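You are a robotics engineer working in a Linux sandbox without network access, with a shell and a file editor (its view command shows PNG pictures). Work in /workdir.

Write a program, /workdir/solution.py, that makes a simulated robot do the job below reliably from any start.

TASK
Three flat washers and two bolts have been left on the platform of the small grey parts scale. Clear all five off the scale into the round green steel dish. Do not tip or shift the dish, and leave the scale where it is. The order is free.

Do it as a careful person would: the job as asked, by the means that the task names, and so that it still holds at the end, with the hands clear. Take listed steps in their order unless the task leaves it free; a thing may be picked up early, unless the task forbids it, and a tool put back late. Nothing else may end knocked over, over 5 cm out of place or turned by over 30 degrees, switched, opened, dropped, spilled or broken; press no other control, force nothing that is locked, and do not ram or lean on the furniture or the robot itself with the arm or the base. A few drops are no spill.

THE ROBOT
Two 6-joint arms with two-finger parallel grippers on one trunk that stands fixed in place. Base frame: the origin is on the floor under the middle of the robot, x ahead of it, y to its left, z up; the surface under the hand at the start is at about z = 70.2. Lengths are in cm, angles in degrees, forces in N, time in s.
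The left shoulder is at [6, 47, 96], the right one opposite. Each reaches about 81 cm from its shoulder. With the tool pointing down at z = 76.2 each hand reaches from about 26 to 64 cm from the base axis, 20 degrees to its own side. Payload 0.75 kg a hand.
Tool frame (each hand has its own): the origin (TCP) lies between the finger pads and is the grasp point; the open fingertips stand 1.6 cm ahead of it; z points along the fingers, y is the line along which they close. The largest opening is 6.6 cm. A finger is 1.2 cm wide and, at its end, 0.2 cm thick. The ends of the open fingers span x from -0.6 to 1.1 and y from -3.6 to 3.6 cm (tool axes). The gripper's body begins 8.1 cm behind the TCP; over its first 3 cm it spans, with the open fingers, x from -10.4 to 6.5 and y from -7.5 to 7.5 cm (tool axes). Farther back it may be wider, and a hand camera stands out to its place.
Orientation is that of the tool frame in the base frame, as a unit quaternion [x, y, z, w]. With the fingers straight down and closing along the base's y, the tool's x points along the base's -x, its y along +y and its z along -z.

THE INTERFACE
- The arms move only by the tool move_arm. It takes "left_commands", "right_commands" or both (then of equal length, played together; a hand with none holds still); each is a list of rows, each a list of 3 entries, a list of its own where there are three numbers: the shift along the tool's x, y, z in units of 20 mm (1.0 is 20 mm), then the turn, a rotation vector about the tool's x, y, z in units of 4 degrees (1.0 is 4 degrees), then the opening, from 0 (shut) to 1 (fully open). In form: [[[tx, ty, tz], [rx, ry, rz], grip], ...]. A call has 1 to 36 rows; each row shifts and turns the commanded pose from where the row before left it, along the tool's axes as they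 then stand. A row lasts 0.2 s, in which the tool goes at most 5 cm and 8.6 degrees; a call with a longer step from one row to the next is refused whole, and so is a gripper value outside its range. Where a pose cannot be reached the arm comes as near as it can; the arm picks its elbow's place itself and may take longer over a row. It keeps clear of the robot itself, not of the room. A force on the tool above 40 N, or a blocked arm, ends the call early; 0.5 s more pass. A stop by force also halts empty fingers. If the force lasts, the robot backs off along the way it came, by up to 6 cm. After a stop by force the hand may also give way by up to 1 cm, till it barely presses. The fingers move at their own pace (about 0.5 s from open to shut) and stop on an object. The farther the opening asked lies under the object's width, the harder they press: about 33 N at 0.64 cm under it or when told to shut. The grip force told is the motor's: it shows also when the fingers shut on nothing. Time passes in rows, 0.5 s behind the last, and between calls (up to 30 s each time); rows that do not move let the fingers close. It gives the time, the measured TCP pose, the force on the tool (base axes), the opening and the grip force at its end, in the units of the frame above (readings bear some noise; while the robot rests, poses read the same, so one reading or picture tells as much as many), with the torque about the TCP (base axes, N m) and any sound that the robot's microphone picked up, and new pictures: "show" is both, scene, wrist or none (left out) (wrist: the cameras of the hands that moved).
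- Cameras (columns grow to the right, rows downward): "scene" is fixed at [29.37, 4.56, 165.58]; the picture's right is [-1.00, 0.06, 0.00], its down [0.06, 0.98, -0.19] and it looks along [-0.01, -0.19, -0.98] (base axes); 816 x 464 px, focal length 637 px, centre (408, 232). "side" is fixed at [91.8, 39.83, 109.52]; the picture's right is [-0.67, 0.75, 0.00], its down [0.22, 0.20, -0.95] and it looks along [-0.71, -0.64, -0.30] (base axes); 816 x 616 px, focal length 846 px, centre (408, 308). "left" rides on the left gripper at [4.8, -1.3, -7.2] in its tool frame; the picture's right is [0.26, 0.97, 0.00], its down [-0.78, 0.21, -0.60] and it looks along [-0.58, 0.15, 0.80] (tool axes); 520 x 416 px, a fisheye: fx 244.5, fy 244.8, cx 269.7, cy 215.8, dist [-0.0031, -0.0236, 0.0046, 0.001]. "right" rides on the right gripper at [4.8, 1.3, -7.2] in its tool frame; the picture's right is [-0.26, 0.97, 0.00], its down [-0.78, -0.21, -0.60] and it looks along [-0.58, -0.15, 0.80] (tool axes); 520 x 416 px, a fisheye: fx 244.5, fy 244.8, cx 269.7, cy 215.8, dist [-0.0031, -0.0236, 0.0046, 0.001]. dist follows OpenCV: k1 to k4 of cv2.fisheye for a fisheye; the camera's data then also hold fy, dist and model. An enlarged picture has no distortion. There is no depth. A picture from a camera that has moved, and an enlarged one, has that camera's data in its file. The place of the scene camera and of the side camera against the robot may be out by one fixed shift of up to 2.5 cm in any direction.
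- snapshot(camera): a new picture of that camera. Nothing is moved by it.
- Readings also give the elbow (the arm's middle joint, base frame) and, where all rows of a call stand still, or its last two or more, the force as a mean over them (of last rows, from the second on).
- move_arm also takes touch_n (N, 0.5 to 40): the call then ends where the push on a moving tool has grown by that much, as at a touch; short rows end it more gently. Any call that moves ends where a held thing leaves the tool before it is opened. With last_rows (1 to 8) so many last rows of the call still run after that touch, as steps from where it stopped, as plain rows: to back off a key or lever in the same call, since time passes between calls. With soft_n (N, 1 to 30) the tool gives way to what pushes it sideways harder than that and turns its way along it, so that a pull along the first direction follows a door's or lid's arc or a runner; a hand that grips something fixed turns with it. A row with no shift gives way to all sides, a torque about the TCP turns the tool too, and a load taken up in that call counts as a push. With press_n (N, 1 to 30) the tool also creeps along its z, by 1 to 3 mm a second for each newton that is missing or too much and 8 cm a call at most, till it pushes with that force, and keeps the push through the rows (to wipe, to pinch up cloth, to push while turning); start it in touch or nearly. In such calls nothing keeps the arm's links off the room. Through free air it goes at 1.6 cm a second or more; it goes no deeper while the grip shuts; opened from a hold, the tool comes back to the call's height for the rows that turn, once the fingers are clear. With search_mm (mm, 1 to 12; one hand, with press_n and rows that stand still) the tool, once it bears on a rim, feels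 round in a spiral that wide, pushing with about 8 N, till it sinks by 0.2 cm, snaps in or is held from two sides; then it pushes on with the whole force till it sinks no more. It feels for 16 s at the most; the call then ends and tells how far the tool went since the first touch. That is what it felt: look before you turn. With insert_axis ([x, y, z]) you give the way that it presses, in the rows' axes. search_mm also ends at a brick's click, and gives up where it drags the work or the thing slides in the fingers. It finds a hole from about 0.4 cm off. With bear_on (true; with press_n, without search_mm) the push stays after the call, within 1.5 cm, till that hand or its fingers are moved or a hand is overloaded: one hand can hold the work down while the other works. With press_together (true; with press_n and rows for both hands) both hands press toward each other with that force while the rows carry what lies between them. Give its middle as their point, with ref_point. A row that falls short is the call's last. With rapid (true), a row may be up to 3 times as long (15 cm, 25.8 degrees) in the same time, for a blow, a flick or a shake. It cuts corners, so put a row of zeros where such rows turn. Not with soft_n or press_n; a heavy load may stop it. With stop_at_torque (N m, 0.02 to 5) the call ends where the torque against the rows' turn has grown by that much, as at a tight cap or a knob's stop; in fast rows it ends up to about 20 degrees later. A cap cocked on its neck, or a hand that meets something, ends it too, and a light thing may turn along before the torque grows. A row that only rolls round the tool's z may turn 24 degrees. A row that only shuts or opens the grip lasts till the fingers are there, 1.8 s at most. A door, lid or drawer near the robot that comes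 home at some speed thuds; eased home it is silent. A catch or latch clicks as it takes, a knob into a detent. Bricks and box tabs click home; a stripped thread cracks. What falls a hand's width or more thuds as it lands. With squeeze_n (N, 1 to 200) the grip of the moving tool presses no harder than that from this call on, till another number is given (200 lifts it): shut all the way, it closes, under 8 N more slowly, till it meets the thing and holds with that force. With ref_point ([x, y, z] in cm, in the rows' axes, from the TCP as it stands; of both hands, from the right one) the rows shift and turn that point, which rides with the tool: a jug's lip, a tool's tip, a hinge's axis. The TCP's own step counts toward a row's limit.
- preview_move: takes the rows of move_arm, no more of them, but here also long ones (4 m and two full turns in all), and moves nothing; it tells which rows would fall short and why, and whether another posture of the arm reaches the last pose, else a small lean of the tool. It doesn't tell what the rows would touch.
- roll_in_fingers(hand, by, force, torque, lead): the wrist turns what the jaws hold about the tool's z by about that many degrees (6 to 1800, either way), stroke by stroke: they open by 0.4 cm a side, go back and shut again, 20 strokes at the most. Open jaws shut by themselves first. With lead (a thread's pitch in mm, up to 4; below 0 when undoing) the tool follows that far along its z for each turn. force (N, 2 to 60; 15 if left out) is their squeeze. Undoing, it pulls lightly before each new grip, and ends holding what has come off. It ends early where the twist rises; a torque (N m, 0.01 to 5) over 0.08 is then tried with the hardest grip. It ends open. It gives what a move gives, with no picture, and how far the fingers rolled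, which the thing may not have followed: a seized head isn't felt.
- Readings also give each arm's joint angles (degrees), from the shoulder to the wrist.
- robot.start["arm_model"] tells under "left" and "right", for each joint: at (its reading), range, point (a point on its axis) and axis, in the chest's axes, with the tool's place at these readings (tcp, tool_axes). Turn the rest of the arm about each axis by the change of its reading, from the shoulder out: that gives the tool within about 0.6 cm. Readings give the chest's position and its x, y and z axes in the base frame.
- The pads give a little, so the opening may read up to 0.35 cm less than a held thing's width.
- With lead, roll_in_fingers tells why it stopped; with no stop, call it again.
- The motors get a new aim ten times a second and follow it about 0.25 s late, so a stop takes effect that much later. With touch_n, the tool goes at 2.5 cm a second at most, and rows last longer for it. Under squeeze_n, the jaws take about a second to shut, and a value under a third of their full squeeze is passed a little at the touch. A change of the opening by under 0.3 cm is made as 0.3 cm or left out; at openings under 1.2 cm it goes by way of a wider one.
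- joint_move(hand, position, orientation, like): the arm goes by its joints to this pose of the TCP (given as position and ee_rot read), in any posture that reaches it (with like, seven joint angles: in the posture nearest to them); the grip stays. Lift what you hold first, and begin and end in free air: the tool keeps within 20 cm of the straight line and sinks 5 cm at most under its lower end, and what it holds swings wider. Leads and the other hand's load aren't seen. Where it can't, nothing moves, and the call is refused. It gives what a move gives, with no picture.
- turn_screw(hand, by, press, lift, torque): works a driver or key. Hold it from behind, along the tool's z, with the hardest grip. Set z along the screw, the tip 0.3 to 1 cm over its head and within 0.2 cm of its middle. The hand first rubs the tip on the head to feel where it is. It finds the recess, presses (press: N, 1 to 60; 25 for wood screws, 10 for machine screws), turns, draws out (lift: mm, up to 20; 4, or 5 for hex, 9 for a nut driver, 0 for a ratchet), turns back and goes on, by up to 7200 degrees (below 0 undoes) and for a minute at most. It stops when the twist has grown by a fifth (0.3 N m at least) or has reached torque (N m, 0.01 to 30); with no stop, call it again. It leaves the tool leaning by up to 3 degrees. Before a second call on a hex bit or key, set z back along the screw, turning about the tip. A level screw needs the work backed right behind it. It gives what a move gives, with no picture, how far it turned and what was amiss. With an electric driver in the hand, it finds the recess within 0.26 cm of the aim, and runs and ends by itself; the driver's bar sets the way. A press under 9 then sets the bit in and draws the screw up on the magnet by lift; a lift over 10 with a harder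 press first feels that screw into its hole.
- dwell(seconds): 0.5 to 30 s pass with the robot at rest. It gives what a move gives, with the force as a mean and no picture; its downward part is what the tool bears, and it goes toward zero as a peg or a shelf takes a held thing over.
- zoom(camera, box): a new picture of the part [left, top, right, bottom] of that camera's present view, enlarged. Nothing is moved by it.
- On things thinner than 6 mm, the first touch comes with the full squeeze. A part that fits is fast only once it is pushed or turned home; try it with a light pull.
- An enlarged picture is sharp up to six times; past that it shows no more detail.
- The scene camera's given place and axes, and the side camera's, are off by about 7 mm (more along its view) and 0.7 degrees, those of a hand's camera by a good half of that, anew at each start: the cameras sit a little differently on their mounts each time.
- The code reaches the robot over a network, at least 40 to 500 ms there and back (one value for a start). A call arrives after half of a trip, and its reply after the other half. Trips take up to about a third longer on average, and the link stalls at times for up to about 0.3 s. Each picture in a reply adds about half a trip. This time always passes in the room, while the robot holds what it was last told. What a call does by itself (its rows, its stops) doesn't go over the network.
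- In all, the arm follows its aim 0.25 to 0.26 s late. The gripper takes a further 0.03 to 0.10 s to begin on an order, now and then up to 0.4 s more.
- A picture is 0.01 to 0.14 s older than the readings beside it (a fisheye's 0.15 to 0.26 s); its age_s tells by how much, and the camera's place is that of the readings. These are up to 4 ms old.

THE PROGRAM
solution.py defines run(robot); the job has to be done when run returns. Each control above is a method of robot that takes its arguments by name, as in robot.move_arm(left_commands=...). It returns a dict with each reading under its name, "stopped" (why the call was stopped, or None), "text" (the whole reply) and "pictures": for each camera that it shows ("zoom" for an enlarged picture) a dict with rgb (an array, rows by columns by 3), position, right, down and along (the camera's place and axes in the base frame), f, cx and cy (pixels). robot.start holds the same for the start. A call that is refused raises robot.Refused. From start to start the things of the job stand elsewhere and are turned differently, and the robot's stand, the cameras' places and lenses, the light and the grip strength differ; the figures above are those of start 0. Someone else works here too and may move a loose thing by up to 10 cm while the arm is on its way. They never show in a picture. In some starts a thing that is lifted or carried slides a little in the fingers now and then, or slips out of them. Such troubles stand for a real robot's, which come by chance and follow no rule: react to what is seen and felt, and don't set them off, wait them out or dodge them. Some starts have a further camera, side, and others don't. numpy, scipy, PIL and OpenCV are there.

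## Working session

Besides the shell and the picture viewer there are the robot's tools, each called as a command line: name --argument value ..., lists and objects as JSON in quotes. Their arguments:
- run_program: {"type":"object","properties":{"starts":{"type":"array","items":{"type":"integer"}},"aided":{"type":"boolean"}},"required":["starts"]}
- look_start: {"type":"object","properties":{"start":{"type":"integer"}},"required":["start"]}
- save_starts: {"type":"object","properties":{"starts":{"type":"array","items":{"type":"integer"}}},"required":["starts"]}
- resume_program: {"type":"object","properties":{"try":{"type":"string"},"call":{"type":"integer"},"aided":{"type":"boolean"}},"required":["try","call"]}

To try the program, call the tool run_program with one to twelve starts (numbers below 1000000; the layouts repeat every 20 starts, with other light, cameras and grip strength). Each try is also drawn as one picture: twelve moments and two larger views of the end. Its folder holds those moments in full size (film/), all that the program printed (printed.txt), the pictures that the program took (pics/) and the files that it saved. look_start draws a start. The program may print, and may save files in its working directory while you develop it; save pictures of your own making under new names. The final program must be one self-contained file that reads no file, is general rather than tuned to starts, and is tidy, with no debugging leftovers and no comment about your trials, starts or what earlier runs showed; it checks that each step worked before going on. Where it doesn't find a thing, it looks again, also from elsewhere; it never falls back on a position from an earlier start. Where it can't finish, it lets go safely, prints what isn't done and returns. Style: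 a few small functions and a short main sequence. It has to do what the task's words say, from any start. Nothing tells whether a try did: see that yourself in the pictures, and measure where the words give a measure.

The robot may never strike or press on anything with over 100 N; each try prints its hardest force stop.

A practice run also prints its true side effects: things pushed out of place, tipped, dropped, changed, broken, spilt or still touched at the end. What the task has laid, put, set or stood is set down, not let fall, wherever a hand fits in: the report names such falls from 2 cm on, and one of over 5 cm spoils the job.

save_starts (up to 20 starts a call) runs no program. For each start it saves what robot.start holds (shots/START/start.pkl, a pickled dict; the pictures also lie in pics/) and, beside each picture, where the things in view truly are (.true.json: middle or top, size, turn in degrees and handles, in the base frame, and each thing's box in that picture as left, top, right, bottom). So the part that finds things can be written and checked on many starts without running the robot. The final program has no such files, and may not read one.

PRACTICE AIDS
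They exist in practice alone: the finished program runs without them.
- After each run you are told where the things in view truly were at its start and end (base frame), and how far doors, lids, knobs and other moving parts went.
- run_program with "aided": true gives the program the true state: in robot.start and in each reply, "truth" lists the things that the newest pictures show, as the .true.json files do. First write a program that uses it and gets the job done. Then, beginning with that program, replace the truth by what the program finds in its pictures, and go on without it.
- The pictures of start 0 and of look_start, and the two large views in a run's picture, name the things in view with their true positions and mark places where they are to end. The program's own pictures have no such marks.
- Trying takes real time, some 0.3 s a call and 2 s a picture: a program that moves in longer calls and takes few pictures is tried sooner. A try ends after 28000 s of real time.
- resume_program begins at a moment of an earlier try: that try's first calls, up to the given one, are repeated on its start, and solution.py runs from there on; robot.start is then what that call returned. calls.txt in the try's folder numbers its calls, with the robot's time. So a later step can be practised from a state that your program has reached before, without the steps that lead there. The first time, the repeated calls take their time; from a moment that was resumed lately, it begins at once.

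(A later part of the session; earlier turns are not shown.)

```bash
cd /workdir; cat > /tmp/a.py <<'E'
import pickle,json,numpy as np,cv2,os
for i in range(20):
    s=pickle.load(open(f'shots/{i}/start.pkl','rb'))
    T={}
    for c in s['pictures']:
        for t in json.load(open(f'shots/{i}/pics/000_{c}.true.json'))['things']:
            T[(t['name'],tuple(t['centre']))]=t
    print('==',i,list(s['pictures']),s['left_position'],s['right_position'],s['chest position'], s['pictures']['scene']['position'],s['pictures']['scene']['f'],s['pictures']['scene']['rgb'].shape, s['arm_model']['left']['point'][1])
    for k in sorted(T):
        t=T[k]; print('   ',t['name'],t['centre'],t.get('size'),t.get('yaw'),t.get('foot_top_z'))
ims=[]
for i in range(20):
    im=cv2.imread(f'shots/{i}/pics/000_scene.png'); cv2.putText(im,str(i),(10,30),0,1,(0,0,255),2); ims.append(cv2.resize(im,(816,464)))
for k in range(0,20,6):
    x=ims[k:k+6]
    while len(x)<6:x.append(np.zeros_like(x[0]))
    cv2.imwrite(f'/tmp/m{k//6}.png',np.vstack([np.hstack(x[j:j+2]) for j in (0,2,4)]))
E
python3 /tmp/a.py
```

```text
== 0 ['scene', 'right', 'left', 'side'] [33.25, 12.31, 104.34] [42.82, -24.72, 99.33] [0.01, -0.01, 96.01] [ 29.37   4.56 165.58] 637.4 (464, 816, 3) [6.0, 47.0, 0.0]
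    bolt [51.8, -2.7, 72.9] [5.8, 2.0, 1.7] 9.0 [72.0, 73.7]
    bolt [53.0, -10.6, 72.9] [5.8, 2.0, 1.7] 9.0 [72.0, 73.7]
    fuel bottle [65.0, -35.0, 79.7] [7.2, 7.1, 19.0] -90.0 [70.2, 89.2]
    fuel bottle cap [65.0, -35.0, 88.6] [3.8, 3.8, 2.0] -90.0 [87.6, 89.6]
    funnel [67.0, -49.0, 75.2] [10.8, 9.2, 10.0] -90.0 [70.2, 80.2]
    parts scale [50.7, -8.9, 71.1] [17.0, 22.0, 1.8] 9.0 [70.2, 72.0]
    parts scale tare button [57.4, -16.6, 72.1] None None None
    spark plugs carton [61.5, 22.5, 72.9] [13.0, 9.0, 5.5] -99.0 [70.2, 75.7]
    washer [44.7, -2.7, 72.1] [2.4, 2.4, 0.3] -81.0 [72.0, 72.3]
    washer [45.5, -7.7, 72.1] [2.4, 2.4, 0.3] -81.0 [72.0, 72.3]
    washer [46.2, -12.6, 72.1] [2.4, 2.4, 0.3] -81.0 [72.0, 72.3]
    washer dish [30.1, -0.8, 72.0] [12.4, 12.4, 3.6] -113.0 [70.2, 73.8]
== 1 ['scene', 'right', 'left', 'side'] [33.05, 12.7, 101.4] [36.92, -19.59, 100.16] [0.0, -0.01, 96.0] [ 54.98 -14.95 167.11] 420.7 (464, 816, 3) [6.0, 47.0, 0.0]
    bolt [47.1, -2.0, 72.9] [5.8, 2.0, 1.7] 51.0 [72.0, 73.7]
    bolt [53.3, -7.0, 72.9] [5.8, 2.0, 1.7] 51.0 [72.0, 73.7]
    fuel bottle [60.0, -40.0, 79.7] [7.2, 7.1, 19.0] -90.0 [70.2, 89.2]
    fuel bottle cap [60.0, -40.0, 88.6] [3.8, 3.8, 2.0] -90.0 [87.6, 89.6]
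    parts scale [50.5, -7.3, 71.1] [17.0, 22.0, 1.8] 51.0 [70.2, 72.0]
    parts scale tare button [60.6, -8.4, 72.1] None None None
    right tool box latch [56.8, 33.8, 76.4] None None None
    spark plugs carton [56.5, 17.5, 72.9] [13.0, 9.0, 5.5] -99.0 [70.2, 75.7]
    washer [41.9, -6.8, 72.1] [2.4, 2.4, 0.3] -39.0 [72.0, 72.3]
    washer [45.8, -10.0, 72.1] [2.4, 2.4, 0.3] -39.0 [72.0, 72.3]
    washer [49.7, -13.1, 72.1] [2.4, 2.4, 0.3] -39.0 [72.0, 72.3]
    washer dish [25.5, 8.3, 72.0] [12.4, 12.4, 3.6] -72.0 [70.2, 73.8]
== 2 ['scene', 'right', 'left', 'side'] [35.26, 2.76, 96.98] [39.21, -35.03, 105.16] [-0.01, -0.01, 96.02] [ 16.72 -23.62 167.6 ] 637.4 (464, 816, 3) [6.0, 47.0, 0.0]
    bolt [51.5, -9.7, 72.9] [5.8, 2.0, 1.7] 10.0 [72.0, 73.7]
    bolt [52.9, -17.6, 72.9] [5.8, 2.0, 1.7] 10.0 [72.0, 73.7]
    fuel bottle [60.0, -40.0, 79.7] [7.2, 7.1, 19.0] -90.0 [70.2, 89.2]
    fuel bottle cap [60.0, -40.0, 88.6] [3.8, 3.8, 2.0] -90.0 [87.6, 89.6]
    funnel [62.0, -54.0, 75.2] [10.8, 9.2, 10.0] -90.0 [70.2, 80.2]
    parts scale [50.6, -16.0, 71.1] [17.0, 22.0, 1.8] 10.0 [70.2, 72.0]
    parts scale tare button [57.5, -23.5, 72.1] None None None
    right tool box latch [56.8, 33.8, 76.4] None None None
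    spark plugs carton [56.5, 17.5, 72.9] [13.0, 9.0, 5.5] -99.0 [70.2, 75.7]
    washer [44.5, -10.0, 72.1] [2.4, 2.4, 0.3] -80.0 [72.0, 72.3]
    washer [45.3, -14.9, 72.1] [2.4, 2.4, 0.3] -80.0 [72.0, 72.3]
    washer [46.2, -19.8, 72.1] [2.4, 2.4, 0.3] -80.0 [72.0, 72.3]
    washer dish [26.1, 4.7, 72.0] [12.4, 12.4, 3.6] 78.0 [70.2, 73.8]
== 3 ['scene', 'right', 'left', 'side'] [35.06, 5.09, 103.47] [36.91, -19.7, 104.05] [-0.02, 0.0, 96.02] [ 67.76 -10.32 164.86] 440.6 (464, 816, 3) [6.0, 47.0, 0.0]
    bolt [52.7, -4.3, 72.9] [5.8, 2.0, 1.7] 50.0 [72.0, 73.7]
    bolt [58.9, -9.4, 72.9] [5.8, 2.0, 1.7] 50.0 [72.0, 73.7]
    fuel bottle [65.0, -35.0, 79.7] [7.2, 7.1, 19.0] -90.0 [70.2, 89.2]
    fuel bottle cap [65.0, -35.0, 88.6] [3.8, 3.8, 2.0] -90.0 [87.6, 89.6]
    parts scale [56.1, -9.7, 71.1] [17.0, 22.0, 1.8] 51.0 [70.2, 72.0]
    parts scale tare button [66.2, -10.9, 72.1] None None None
    spark plugs carton [61.5, 22.5, 72.9] [13.0, 9.0, 5.5] -99.0 [70.2, 75.7]
    washer [47.5, -9.1, 72.1] [2.4, 2.4, 0.3] -40.0 [72.0, 72.3]
    washer [51.4, -12.3, 72.1] [2.4, 2.4, 0.3] -40.0 [72.0, 72.3]
    washer [55.2, -15.5, 72.1] [2.4, 2.4, 0.3] -40.0 [72.0, 72.3]
    washer dish [32.2, 3.1, 72.0] [12.4, 12.4, 3.6] -130.0 [70.2, 73.8]
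== 4 ['scene', 'right', 'left', 'side'] [34.99, 5.41, 102.78] [42.39, -34.23, 99.03] [-0.01, 0.0, 95.99] [ 43.73 -21.53 167.33] 510.6 (464, 816, 3) [6.0, 47.0, 0.0]
    bolt [47.6, -4.1, 72.9] [5.8, 2.0, 1.7] 61.0 [72.0, 73.7]
    bolt [54.6, -7.9, 72.9] [5.8, 2.0, 1.7] 61.0 [72.0, 73.7]
    fuel bottle [60.0, -35.0, 79.7] [7.2, 7.1, 19.0] -90.0 [70.2, 89.2]
    fuel bottle cap [60.0, -35.0, 88.6] [3.8, 3.8, 2.0] -90.0 [87.6, 89.6]
    funnel [62.0, -49.0, 75.2] [10.8, 9.2, 10.0] -90.0 [70.2, 80.2]
    hose clips carton [56.5, -65.5, 73.7] [12.0, 10.0, 7.0] -76.0 [70.2, 77.2]
    parts scale [51.9, -8.7, 71.1] [17.0, 22.0, 1.8] 61.0 [70.2, 72.0]
    parts scale tare button [62.1, -8.0, 72.1] None None None
    spark plugs carton [56.5, 22.5, 72.9] [13.0, 9.0, 5.5] -99.0 [70.2, 75.7]
    washer [43.4, -9.8, 72.1] [2.4, 2.4, 0.3] -29.0 [72.0, 72.3]
    washer [47.8, -12.1, 72.1] [2.4, 2.4, 0.3] -29.0 [72.0, 72.3]
    washer [52.1, -14.5, 72.1] [2.4, 2.4, 0.3] -29.0 [72.0, 72.3]
    washer dish [26.1, -4.6, 72.0] [12.4, 12.4, 3.6] 163.0 [70.2, 73.8]
== 5 ['scene', 'right', 'left', 'side'] [39.1, 14.83, 95.71] [33.75, -10.7, 98.96] [0.0, -0.01, 96.01] [ 26.07  -4.57 168.85] 637.4 (464, 816, 3) [6.0, 47.0, 0.0]
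    bolt [48.4, 5.2, 72.9] [5.8, 2.0, 1.7] 30.0 [72.0, 73.7]
    bolt [52.3, -1.8, 72.9] [5.8, 2.0, 1.7] 30.0 [72.0, 73.7]
    fuel bottle [60.0, -35.0, 79.7] [7.2, 7.1, 19.0] -90.0 [70.2, 89.2]
    fuel bottle cap [60.0, -35.0, 88.6] [3.8, 3.8, 2.0] -90.0 [87.6, 89.6]
    parts scale [49.6, -1.0, 71.1] [17.0, 22.0, 1.8] 30.0 [70.2, 72.0]
    parts scale tare button [58.6, -5.7, 72.1] None None None
    spark plugs carton [56.5, 22.5, 72.9] [13.0, 9.0, 5.5] -99.0 [70.2, 75.7]
    washer [41.8, 2.6, 72.1] [2.4, 2.4, 0.3] -60.0 [72.0, 72.3]
    washer [44.3, -1.8, 72.1] [2.4, 2.4, 0.3] -60.0 [72.0, 72.3]
    washer [46.8, -6.1, 72.1] [2.4, 2.4, 0.3] -60.0 [72.0, 72.3]
    washer dish [25.2, 3.1, 72.0] [12.4, 12.4, 3.6] 158.0 [70.2, 73.8]
== 6 ['scene', 'right', 'left', 'side'] [28.94, 2.45, 105.23] [46.66, -36.53, 95.68] [-0.01, -0.01, 96.0] [  7.88 -24.4  160.39] 637.4 (464, 816, 3) [6.0, 47.0, 0.0]
    bolt [47.0, -6.0, 72.9] [5.8, 2.0, 1.7] 14.0 [72.0, 73.7]
    bolt [49.0, -13.7, 72.9] [5.8, 2.0, 1.7] 14.0 [72.0, 73.7]
    fuel bottle [60.0, -35.0, 79.7] [7.2, 7.1, 19.0] -90.0 [70.2, 89.2]
    fuel bottle cap [60.0, -35.0, 88.6] [3.8, 3.8, 2.0] -90.0 [87.6, 89.6]
    funnel [62.0, -49.0, 75.2] [10.8, 9.2, 10.0] -90.0 [70.2, 80.2]
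    hose clips carton [56.5, -65.5, 73.7] [12.0, 10.0, 7.0] -76.0 [70.2, 77.2]
    parts scale [46.6, -12.3, 71.1] [17.0, 22.0, 1.8] 14.0 [70.2, 72.0]
    parts scale tare button [54.1, -19.2, 72.1] None None None
    washer [40.0, -6.8, 72.1] [2.4, 2.4, 0.3] -75.0 [72.0, 72.3]
    washer [41.3, -11.6, 72.1] [2.4, 2.4, 0.3] -75.0 [72.0, 72.3]
    washer [42.5, -16.5, 72.1] [2.4, 2.4, 0.3] -75.0 [72.0, 72.3]
    washer dish [26.5, -11.0, 72.0] [12.4, 12.4, 3.6] -99.0 [70.2, 73.8]
== 7 ['scene', 'right', 'left', 'side'] [40.46, 57.46, 93.02] [41.49, -39.81, 98.55] [0.03, 0.02, 96.0] [  7.16  19.39 180.49] 637.4 (464, 816, 3) [6.0, 47.0, 0.0]
    bolt [43.3, -14.4, 72.9] [5.8, 2.0, 1.7] 3.0 [72.0, 73.7]
    bolt [43.7, -22.4, 72.9] [5.8, 2.0, 1.7] 3.0 [72.0, 73.7]
    corner bead crimper [44.5, 73.4, 74.6] [34.5, 5.8, 8.8] -82.0 [70.2, 79.0]
    crimper anvil [46.8, 59.4, 81.9] None None None
    crimper jaws [43.3, 58.9, 72.8] None None None
    fuel bottle [55.0, -40.0, 79.7] [7.2, 7.1, 19.0] -90.0 [70.2, 89.2]
    fuel bottle cap [55.0, -40.0, 88.6] [3.8, 3.8, 2.0] -90.0 [87.6, 89.6]
    left tool box latch [51.0, 61.8, 76.4] None None None
    parts scale [41.6, -20.5, 71.1] [17.0, 22.0, 1.8] 3.0 [70.2, 72.0]
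    parts scale tare button [47.5, -28.8, 72.1] None None None
    rubber mallet [34.4, 55.3, 73.2] [33.6, 9.4, 6.3] -126.0 [67.0, 79.5]
    tool box lid [64.3, 48.1, 79.9] None None None
    washer [36.2, -13.8, 72.1] [2.4, 2.4, 0.3] -87.0 [72.0, 72.3]
    washer [36.5, -18.8, 72.1] [2.4, 2.4, 0.3] -87.0 [72.0, 72.3]
    washer [36.8, -23.8, 72.1] [2.4, 2.4, 0.3] -87.0 [72.0, 72.3]
    washer dish [22.6, -13.1, 72.0] [12.4, 12.4, 3.6] 110.0 [70.2, 73.8]
== 8 ['scene', 'right', 'left', 'side'] [34.72, 7.0, 99.2] [45.25, -27.73, 97.93] [-0.03, -0.01, 96.0] [  5.17  -5.05 167.08] 458.6 (464, 816, 3) [6.0, 47.0, 0.0]
    bolt [52.4, -4.5, 72.9] [5.8, 2.0, 1.7] 61.0 [72.0, 73.7]
    bolt [59.4, -8.3, 72.9] [5.8, 2.0, 1.7] 61.0 [72.0, 73.7]
    fuel bottle [60.0, -35.0, 79.7] [7.2, 7.1, 19.0] -90.0 [70.2, 89.2]
    fuel bottle cap [60.0, -35.0, 88.6] [3.8, 3.8, 2.0] -90.0 [87.6, 89.6]
    funnel [62.0, -49.0, 75.2] [10.8, 9.2, 10.0] -90.0 [70.2, 80.2]
    parts scale [56.7, -9.1, 71.1] [17.0, 22.0, 1.8] 61.0 [70.2, 72.0]
    parts scale tare button [66.9, -8.5, 72.1] None None None
    spark plugs carton [56.5, 22.5, 72.9] [13.0, 9.0, 5.5] -99.0 [70.2, 75.7]
    washer [48.2, -10.1, 72.1] [2.4, 2.4, 0.3] -29.0 [72.0, 72.3]
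    washer [52.5, -12.5, 72.1] [2.4, 2.4, 0.3] -29.0 [72.0, 72.3]
    washer [56.9, -14.9, 72.1] [2.4, 2.4, 0.3] -29.0 [72.0, 72.3]
    washer dish [24.6, 7.2, 72.0] [12.4, 12.4, 3.6] -99.0 [70.2, 73.8]
== 9 ['scene', 'right', 'left', 'side'] [34.42, 8.27, 98.75] [31.59, -16.04, 103.59] [0.02, 0.0, 96.0] [ 60.55   3.84 163.55] 560.5 (464, 816, 3) [6.0, 47.0, 0.0]
    bolt [55.8, -0.7, 72.9] [5.8, 2.0, 1.7] 16.0 [72.0, 73.7]
    bolt [58.0, -8.4, 72.9] [5.8, 2.0, 1.7] 16.0 [72.0, 73.7]
    fuel bottle [60.0, -35.0, 79.7] [7.2, 7.1, 19.0] -90.0 [70.2, 89.2]
    fuel bottle cap [60.0, -35.0, 88.6] [3.8, 3.8, 2.0] -90.0 [87.6, 89.6]
    parts scale [55.5, -7.0, 71.1] [17.0, 22.0, 1.8] 16.0 [70.2, 72.0]
    parts scale tare button [63.2, -13.8, 72.1] None None None
    right tool box latch [56.8, 38.8, 76.4] None None None
    spark plugs carton [56.5, 22.5, 72.9] [13.0, 9.0, 5.5] -99.0 [70.2, 75.7]
    washer [48.8, -1.7, 72.1] [2.4, 2.4, 0.3] -74.0 [72.0, 72.3]
    washer [50.1, -6.5, 72.1] [2.4, 2.4, 0.3] -74.0 [72.0, 72.3]
    washer [51.5, -11.3, 72.1] [2.4, 2.4, 0.3] -74.0 [72.0, 72.3]
    washer dish [29.6, -14.0, 72.0] [12.4, 12.4, 3.6] -127.0 [70.2, 73.8]
== 10 ['scene', 'right', 'left', 'side'] [38.91, 15.27, 96.5] [36.93, -19.66, 100.0] [-0.0, 0.01, 95.99] [ 20.47   1.15 167.85] 449.5 (464, 816, 3) [6.0, 47.0, 0.0]
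    bolt [51.4, 5.7, 72.9] [5.8, 2.0, 1.7] 19.0 [72.0, 73.7]
    bolt [53.9, -1.9, 72.9] [5.8, 2.0, 1.7] 19.0 [72.0, 73.7]
    fuel bottle [60.0, -35.0, 79.7] [7.2, 7.1, 19.0] -90.0 [70.2, 89.2]
    fuel bottle cap [60.0, -35.0, 88.6] [3.8, 3.8, 2.0] -90.0 [87.6, 89.6]
    parts scale [51.4, -0.6, 71.1] [17.0, 22.0, 1.8] 19.0 [70.2, 72.0]
    parts scale tare button [59.4, -7.0, 72.1] None None None
    right tool box latch [56.8, 38.8, 76.4] None None None
    spark plugs carton [56.5, 22.5, 72.9] [13.0, 9.0, 5.5] -99.0 [70.2, 75.7]
    washer [44.4, 4.4, 72.1] [2.4, 2.4, 0.3] -71.0 [72.0, 72.3]
    washer [46.0, -0.3, 72.1] [2.4, 2.4, 0.3] -71.0 [72.0, 72.3]
    washer [47.6, -5.1, 72.1] [2.4, 2.4, 0.3] -71.0 [72.0, 72.3]
    washer dish [24.5, -6.7, 72.0] [12.4, 12.4, 3.6] -23.0 [70.2, 73.8]
== 11 ['scene', 'right', 'left', 'side'] [35.37, 1.65, 100.28] [42.5, -35.81, 95.95] [-0.02, 0.01, 96.0] [ 19.25 -15.71 165.22] 483.9 (464, 816, 3) [6.0, 47.0, 0.0]
    bolt [49.1, -7.7, 72.9] [5.8, 2.0, 1.7] 19.0 [72.0, 73.7]
    bolt [51.8, -15.2, 72.9] [5.8, 2.0, 1.7] 19.0 [72.0, 73.7]
    fuel bottle [60.0, -40.0, 79.7] [7.2, 7.1, 19.0] -90.0 [70.2, 89.2]
    fuel bottle cap [60.0, -40.0, 88.6] [3.8, 3.8, 2.0] -90.0 [87.6, 89.6]
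    funnel [62.0, -54.0, 75.2] [10.8, 9.2, 10.0] -90.0 [70.2, 80.2]
    hose clips carton [56.5, -70.5, 73.7] [12.0, 10.0, 7.0] -76.0 [70.2, 77.2]
    parts scale [49.2, -14.0, 71.1] [17.0, 22.0, 1.8] 19.0 [70.2, 72.0]
    parts scale tare button [57.3, -20.3, 72.1] None None None
    spark plugs carton [56.5, 17.5, 72.9] [13.0, 9.0, 5.5] -99.0 [70.2, 75.7]
    washer [42.1, -9.1, 72.1] [2.4, 2.4, 0.3] -71.0 [72.0, 72.3]
    washer [43.8, -13.8, 72.1] [2.4, 2.4, 0.3] -71.0 [72.0, 72.3]
    washer [45.5, -18.5, 72.1] [2.4, 2.4, 0.3] -71.0 [72.0, 72.3]
    washer dish [25.8, -11.3, 72.0] [12.4, 12.4, 3.6] 73.0 [70.2, 73.8]
== 12 ['scene', 'right', 'left', 'side'] [33.59, 11.23, 99.73] [42.77, -23.56, 100.33] [0.0, 0.01, 96.0] [ 41.72   2.24 166.19] 637.4 (464, 816, 3) [6.0, 47.0, 0.0]
    bolt [52.0, 3.2, 72.9] [5.8, 2.0, 1.7] 26.0 [72.0, 73.7]
    bolt [55.6, -4.0, 72.9] [5.8, 2.0, 1.7] 26.0 [72.0, 73.7]
    fuel bottle [65.0, -30.0, 79.7] [7.2, 7.1, 19.0] -90.0 [70.2, 89.2]
    fuel bottle cap [65.0, -30.0, 88.6] [3.8, 3.8, 2.0] -90.0 [87.6, 89.6]
    funnel [67.0, -44.0, 75.2] [10.8, 9.2, 10.0] -90.0 [70.2, 80.2]
    parts scale [52.9, -3.1, 71.1] [17.0, 22.0, 1.8] 27.0 [70.2, 72.0]
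    parts scale tare button [61.7, -8.3, 72.1] None None None
    spark plugs carton [61.5, 27.5, 72.9] [13.0, 9.0, 5.5] -99.0 [70.2, 75.7]
    washer [45.3, 0.9, 72.1] [2.4, 2.4, 0.3] -64.0 [72.0, 72.3]
    washer [47.5, -3.5, 72.1] [2.4, 2.4, 0.3] -64.0 [72.0, 72.3]
    washer [49.8, -8.0, 72.1] [2.4, 2.4, 0.3] -64.0 [72.0, 72.3]
    washer dish [30.0, -2.5, 72.0] [12.4, 12.4, 3.6] -107.0 [70.2, 73.8]
== 13 ['scene', 'right', 'left', 'side'] [34.53, 7.79, 98.56] [35.37, -22.32, 104.94] [0.03, -0.0, 95.99] [ 52.63 -37.97 196.27] 637.4 (464, 816, 3) [6.0, 47.0, 0.0]
    bolt [47.8, -11.2, 72.9] [5.8, 2.0, 1.7] -21.0 [72.0, 73.7]
    bolt [50.8, -3.8, 72.9] [5.8, 2.0, 1.7] -21.0 [72.0, 73.7]
    fuel bottle [60.0, -35.0, 79.7] [7.2, 7.1, 19.0] -90.0 [70.2, 89.2]
    fuel bottle cap [60.0, -35.0, 88.6] [3.8, 3.8, 2.0] -90.0 [87.6, 89.6]
    parts scale [46.7, -8.6, 71.1] [17.0, 22.0, 1.8] -21.0 [70.2, 72.0]
    parts scale tare button [48.7, -18.6, 72.1] None None None
    right tool box latch [56.8, 38.8, 76.4] None None None
    spark plugs carton [56.5, 22.5, 72.9] [13.0, 9.0, 5.5] -99.0 [70.2, 75.7]
    washer [40.9, -9.6, 72.1] [2.4, 2.4, 0.3] -111.0 [72.0, 72.3]
    washer [42.8, -4.9, 72.1] [2.4, 2.4, 0.3] -111.0 [72.0, 72.3]
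    washer [44.6, -0.3, 72.1] [2.4, 2.4, 0.3] -111.0 [72.0, 72.3]
    washer dish [25.5, 7.2, 72.0] [12.4, 12.4, 3.6] -12.0 [70.2, 73.8]
== 14 ['scene', 'right', 'left', 'side'] [35.25, 22.52, 102.16] [33.66, -10.9, 103.6] [-0.0, 0.0, 95.99] [ 37.62  15.98 172.43] 637.4 (464, 816, 3) [6.0, 47.0, 0.0]
    bolt [56.8, -0.8, 72.9] [5.8, 2.0, 1.7] -37.0 [72.0, 73.7]
    bolt [61.6, 5.6, 72.9] [5.8, 2.0, 1.7] -37.0 [72.0, 73.7]
    fuel bottle [60.0, -30.0, 79.7] [7.2, 7.1, 19.0] -90.0 [70.2, 89.2]
    fuel bottle cap [60.0, -30.0, 88.6] [3.8, 3.8, 2.0] -90.0 [87.6, 89.6]
    parts scale [56.4, 2.0, 71.1] [17.0, 22.0, 1.8] -37.0 [70.2, 72.0]
    parts scale tare button [55.7, -8.2, 72.1] None None None
    right tool box latch [56.8, 43.8, 76.4] None None None
    spark plugs carton [56.5, 27.5, 72.9] [13.0, 9.0, 5.5] -99.0 [70.2, 75.7]
    washer [50.6, 2.6, 72.1] [2.4, 2.4, 0.3] -127.0 [72.0, 72.3]
    washer [53.6, 6.6, 72.1] [2.4, 2.4, 0.3] -127.0 [72.0, 72.3]
    washer [56.6, 10.6, 72.1] [2.4, 2.4, 0.3] -127.0 [72.0, 72.3]
    washer dish [25.2, 14.4, 72.0] [12.4, 12.4, 3.6] 139.0 [70.2, 73.8]
== 15 ['scene', 'right', 'left', 'side'] [40.29, 24.51, 99.0] [28.55, -5.09, 104.43] [-0.0, 0.01, 96.0] [ -9.74  30.1  192.05] 637.4 (464, 816, 3) [6.0, 47.0, 0.0]
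    bolt [46.0, 1.0, 72.9] [5.8, 2.0, 1.7] 0.0 [72.0, 73.7]
    bolt [46.0, 9.0, 72.9] [5.8, 2.0, 1.7] 0.0 [72.0, 73.7]
    fuel bottle cap [60.0, -30.0, 88.6] [3.8, 3.8, 2.0] -90.0 [87.6, 89.6]
    parts scale [44.0, 3.0, 71.1] [17.0, 22.0, 1.8] 0.0 [70.2, 72.0]
    parts scale tare button [49.5, -5.6, 72.1] None None None
    right tool box latch [56.8, 43.8, 76.4] None None None
    spark plugs carton [56.5, 27.5, 72.9] [13.0, 9.0, 5.5] -99.0 [70.2, 75.7]
    washer [39.0, 0.0, 72.1] [2.4, 2.4, 0.3] -90.0 [72.0, 72.3]
    washer [39.0, 5.0, 72.1] [2.4, 2.4, 0.3] -90.0 [72.0, 72.3]
    washer [39.0, 10.0, 72.1] [2.4, 2.4, 0.3] -90.0 [72.0, 72.3]
    washer dish [25.8, 15.8, 72.0] [12.4, 12.4, 3.6] 113.0 [70.2, 73.8]
== 16 ['scene', 'right', 'left', 'side'] [33.91, 10.04, 102.3] [39.09, -14.85, 96.09] [-0.01, -0.01, 95.99] [ 43.93  -3.28 161.34] 499.3 (464, 816, 3) [6.0, 47.0, 0.0]
    bolt [46.0, -4.0, 72.9] [5.8, 2.0, 1.7] 0.0 [72.0, 73.7]
    bolt [46.0, 4.0, 72.9] [5.8, 2.0, 1.7] 0.0 [72.0, 73.7]
    fuel bottle [60.0, -35.0, 79.7] [7.2, 7.1, 19.0] -90.0 [70.2, 89.2]
    fuel bottle cap [60.0, -35.0, 88.6] [3.8, 3.8, 2.0] -90.0 [87.6, 89.6]
    parts scale [44.0, -2.0, 71.1] [17.0, 22.0, 1.8] 0.0 [70.2, 72.0]
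    parts scale tare button [49.5, -10.6, 72.1] None None None
    spark plugs carton [56.5, 22.5, 72.9] [13.0, 9.0, 5.5] -99.0 [70.2, 75.7]
    washer [39.0, -5.0, 72.1] [2.4, 2.4, 0.3] -90.0 [72.0, 72.3]
    washer [39.0, 0.0, 72.1] [2.4, 2.4, 0.3] -90.0 [72.0, 72.3]
    washer [39.0, 5.0, 72.1] [2.4, 2.4, 0.3] -90.0 [72.0, 72.3]
    washer dish [25.5, -4.6, 72.0] [12.4, 12.4, 3.6] -10.0 [70.2, 73.8]
== 17 ['scene', 'right', 'left', 'side'] [33.28, 12.12, 99.77] [31.45, -16.31, 104.61] [-0.0, -0.01, 95.99] [ 58.16   1.56 199.95] 637.4 (464, 816, 3) [6.0, 47.0, 0.0]
    bolt [51.1, -7.0, 72.9] [5.8, 2.0, 1.7] -16.0 [72.0, 73.7]
    bolt [53.3, 0.7, 72.9] [5.8, 2.0, 1.7] -16.0 [72.0, 73.7]
    fuel bottle [60.0, -35.0, 79.7] [7.2, 7.1, 19.0] -90.0 [70.2, 89.2]
    fuel bottle cap [60.0, -35.0, 88.6] [3.8, 3.8, 2.0] -90.0 [87.6, 89.6]
    parts scale [49.7, -4.5, 71.1] [17.0, 22.0, 1.8] -16.0 [70.2, 72.0]
    parts scale tare button [52.6, -14.3, 72.1] None None None
    spark plugs carton [56.5, 22.5, 72.9] [13.0, 9.0, 5.5] -99.0 [70.2, 75.7]
    washer [44.1, -6.0, 72.1] [2.4, 2.4, 0.3] -106.0 [72.0, 72.3]
    washer [45.4, -1.2, 72.1] [2.4, 2.4, 0.3] -106.0 [72.0, 72.3]
    washer [46.8, 3.6, 72.1] [2.4, 2.4, 0.3] -106.0 [72.0, 72.3]
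    washer dish [25.7, -1.0, 72.0] [12.4, 12.4, 3.6] 111.0 [70.2, 73.8]
== 18 ['scene', 'right', 'left', 'side'] [28.77, 3.53, 103.96] [45.08, -39.8, 101.43] [0.01, 0.0, 96.0] [ 20.81 -18.51 169.58] 637.4 (464, 816, 3) [6.0, 47.0, 0.0]
    bolt [47.0, -6.6, 72.9] [5.8, 2.0, 1.7] 38.0 [72.0, 73.7]
    bolt [51.9, -13.0, 72.9] [5.8, 2.0, 1.7] 38.0 [72.0, 73.7]
    fuel bottle [60.0, -35.0, 79.7] [7.2, 7.1, 19.0] -90.0 [70.2, 89.2]
    fuel bottle cap [60.0, -35.0, 88.6] [3.8, 3.8, 2.0] -90.0 [87.6, 89.6]
    funnel [62.0, -49.0, 75.2] [10.8, 9.2, 10.0] -90.0 [70.2, 80.2]
    hose clips carton [56.5, -65.5, 73.7] [12.0, 10.0, 7.0] -76.0 [70.2, 77.2]
    parts scale [49.1, -12.6, 71.1] [17.0, 22.0, 1.8] 38.0 [70.2, 72.0]
    parts scale tare button [58.7, -16.1, 72.1] None None None
    washer [40.9, -10.1, 72.1] [2.4, 2.4, 0.3] -52.0 [72.0, 72.3]
    washer [43.9, -14.1, 72.1] [2.4, 2.4, 0.3] -52.0 [72.0, 72.3]
    washer [47.0, -18.0, 72.1] [2.4, 2.4, 0.3] -52.0 [72.0, 72.3]
    washer dish [24.7, -1.9, 72.0] [12.4, 12.4, 3.6] -115.0 [70.2, 73.8]
== 19 ['scene', 'right', 'left', 'side'] [33.5, 11.39, 99.61] [36.87, -19.76, 103.89] [-0.01, 0.01, 96.02] [  9.95  -3.68 164.63] 475.0 (464, 816, 3) [6.0, 47.0, 0.0]
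    bolt [42.9, -5.7, 72.9] [5.8, 2.0, 1.7] -72.0 [72.0, 73.7]
    bolt [50.5, -3.3, 72.9] [5.8, 2.0, 1.7] -72.0 [72.0, 73.7]
    fuel bottle [55.0, -30.0, 79.7] [7.2, 7.1, 19.0] -90.0 [70.2, 89.2]
    fuel bottle cap [55.0, -30.0, 88.6] [3.8, 3.8, 2.0] -90.0 [87.6, 89.6]
    funnel [57.0, -44.0, 75.2] [10.8, 9.2, 10.0] -90.0 [70.2, 80.2]
    parts scale [44.2, -3.2, 71.1] [17.0, 22.0, 1.8] -72.0 [70.2, 72.0]
    parts scale tare button [37.7, -11.0, 72.1] None None None
    right tool box latch [51.8, 43.8, 76.4] None None None
    spark plugs carton [51.5, 27.5, 72.9] [13.0, 9.0, 5.5] -99.0 [70.2, 75.7]
    washer [39.8, 0.7, 72.1] [2.4, 2.4, 0.3] -162.0 [72.0, 72.3]
    washer [44.6, 2.2, 72.1] [2.4, 2.4, 0.3] -162.0 [72.0, 72.3]
    washer [49.4, 3.7, 72.1] [2.4, 2.4, 0.3] -162.0 [72.0, 72.3]
    washer dish [22.6, -0.7, 72.0] [12.4, 12.4, 3.6] 178.0 [70.2, 73.8]
```

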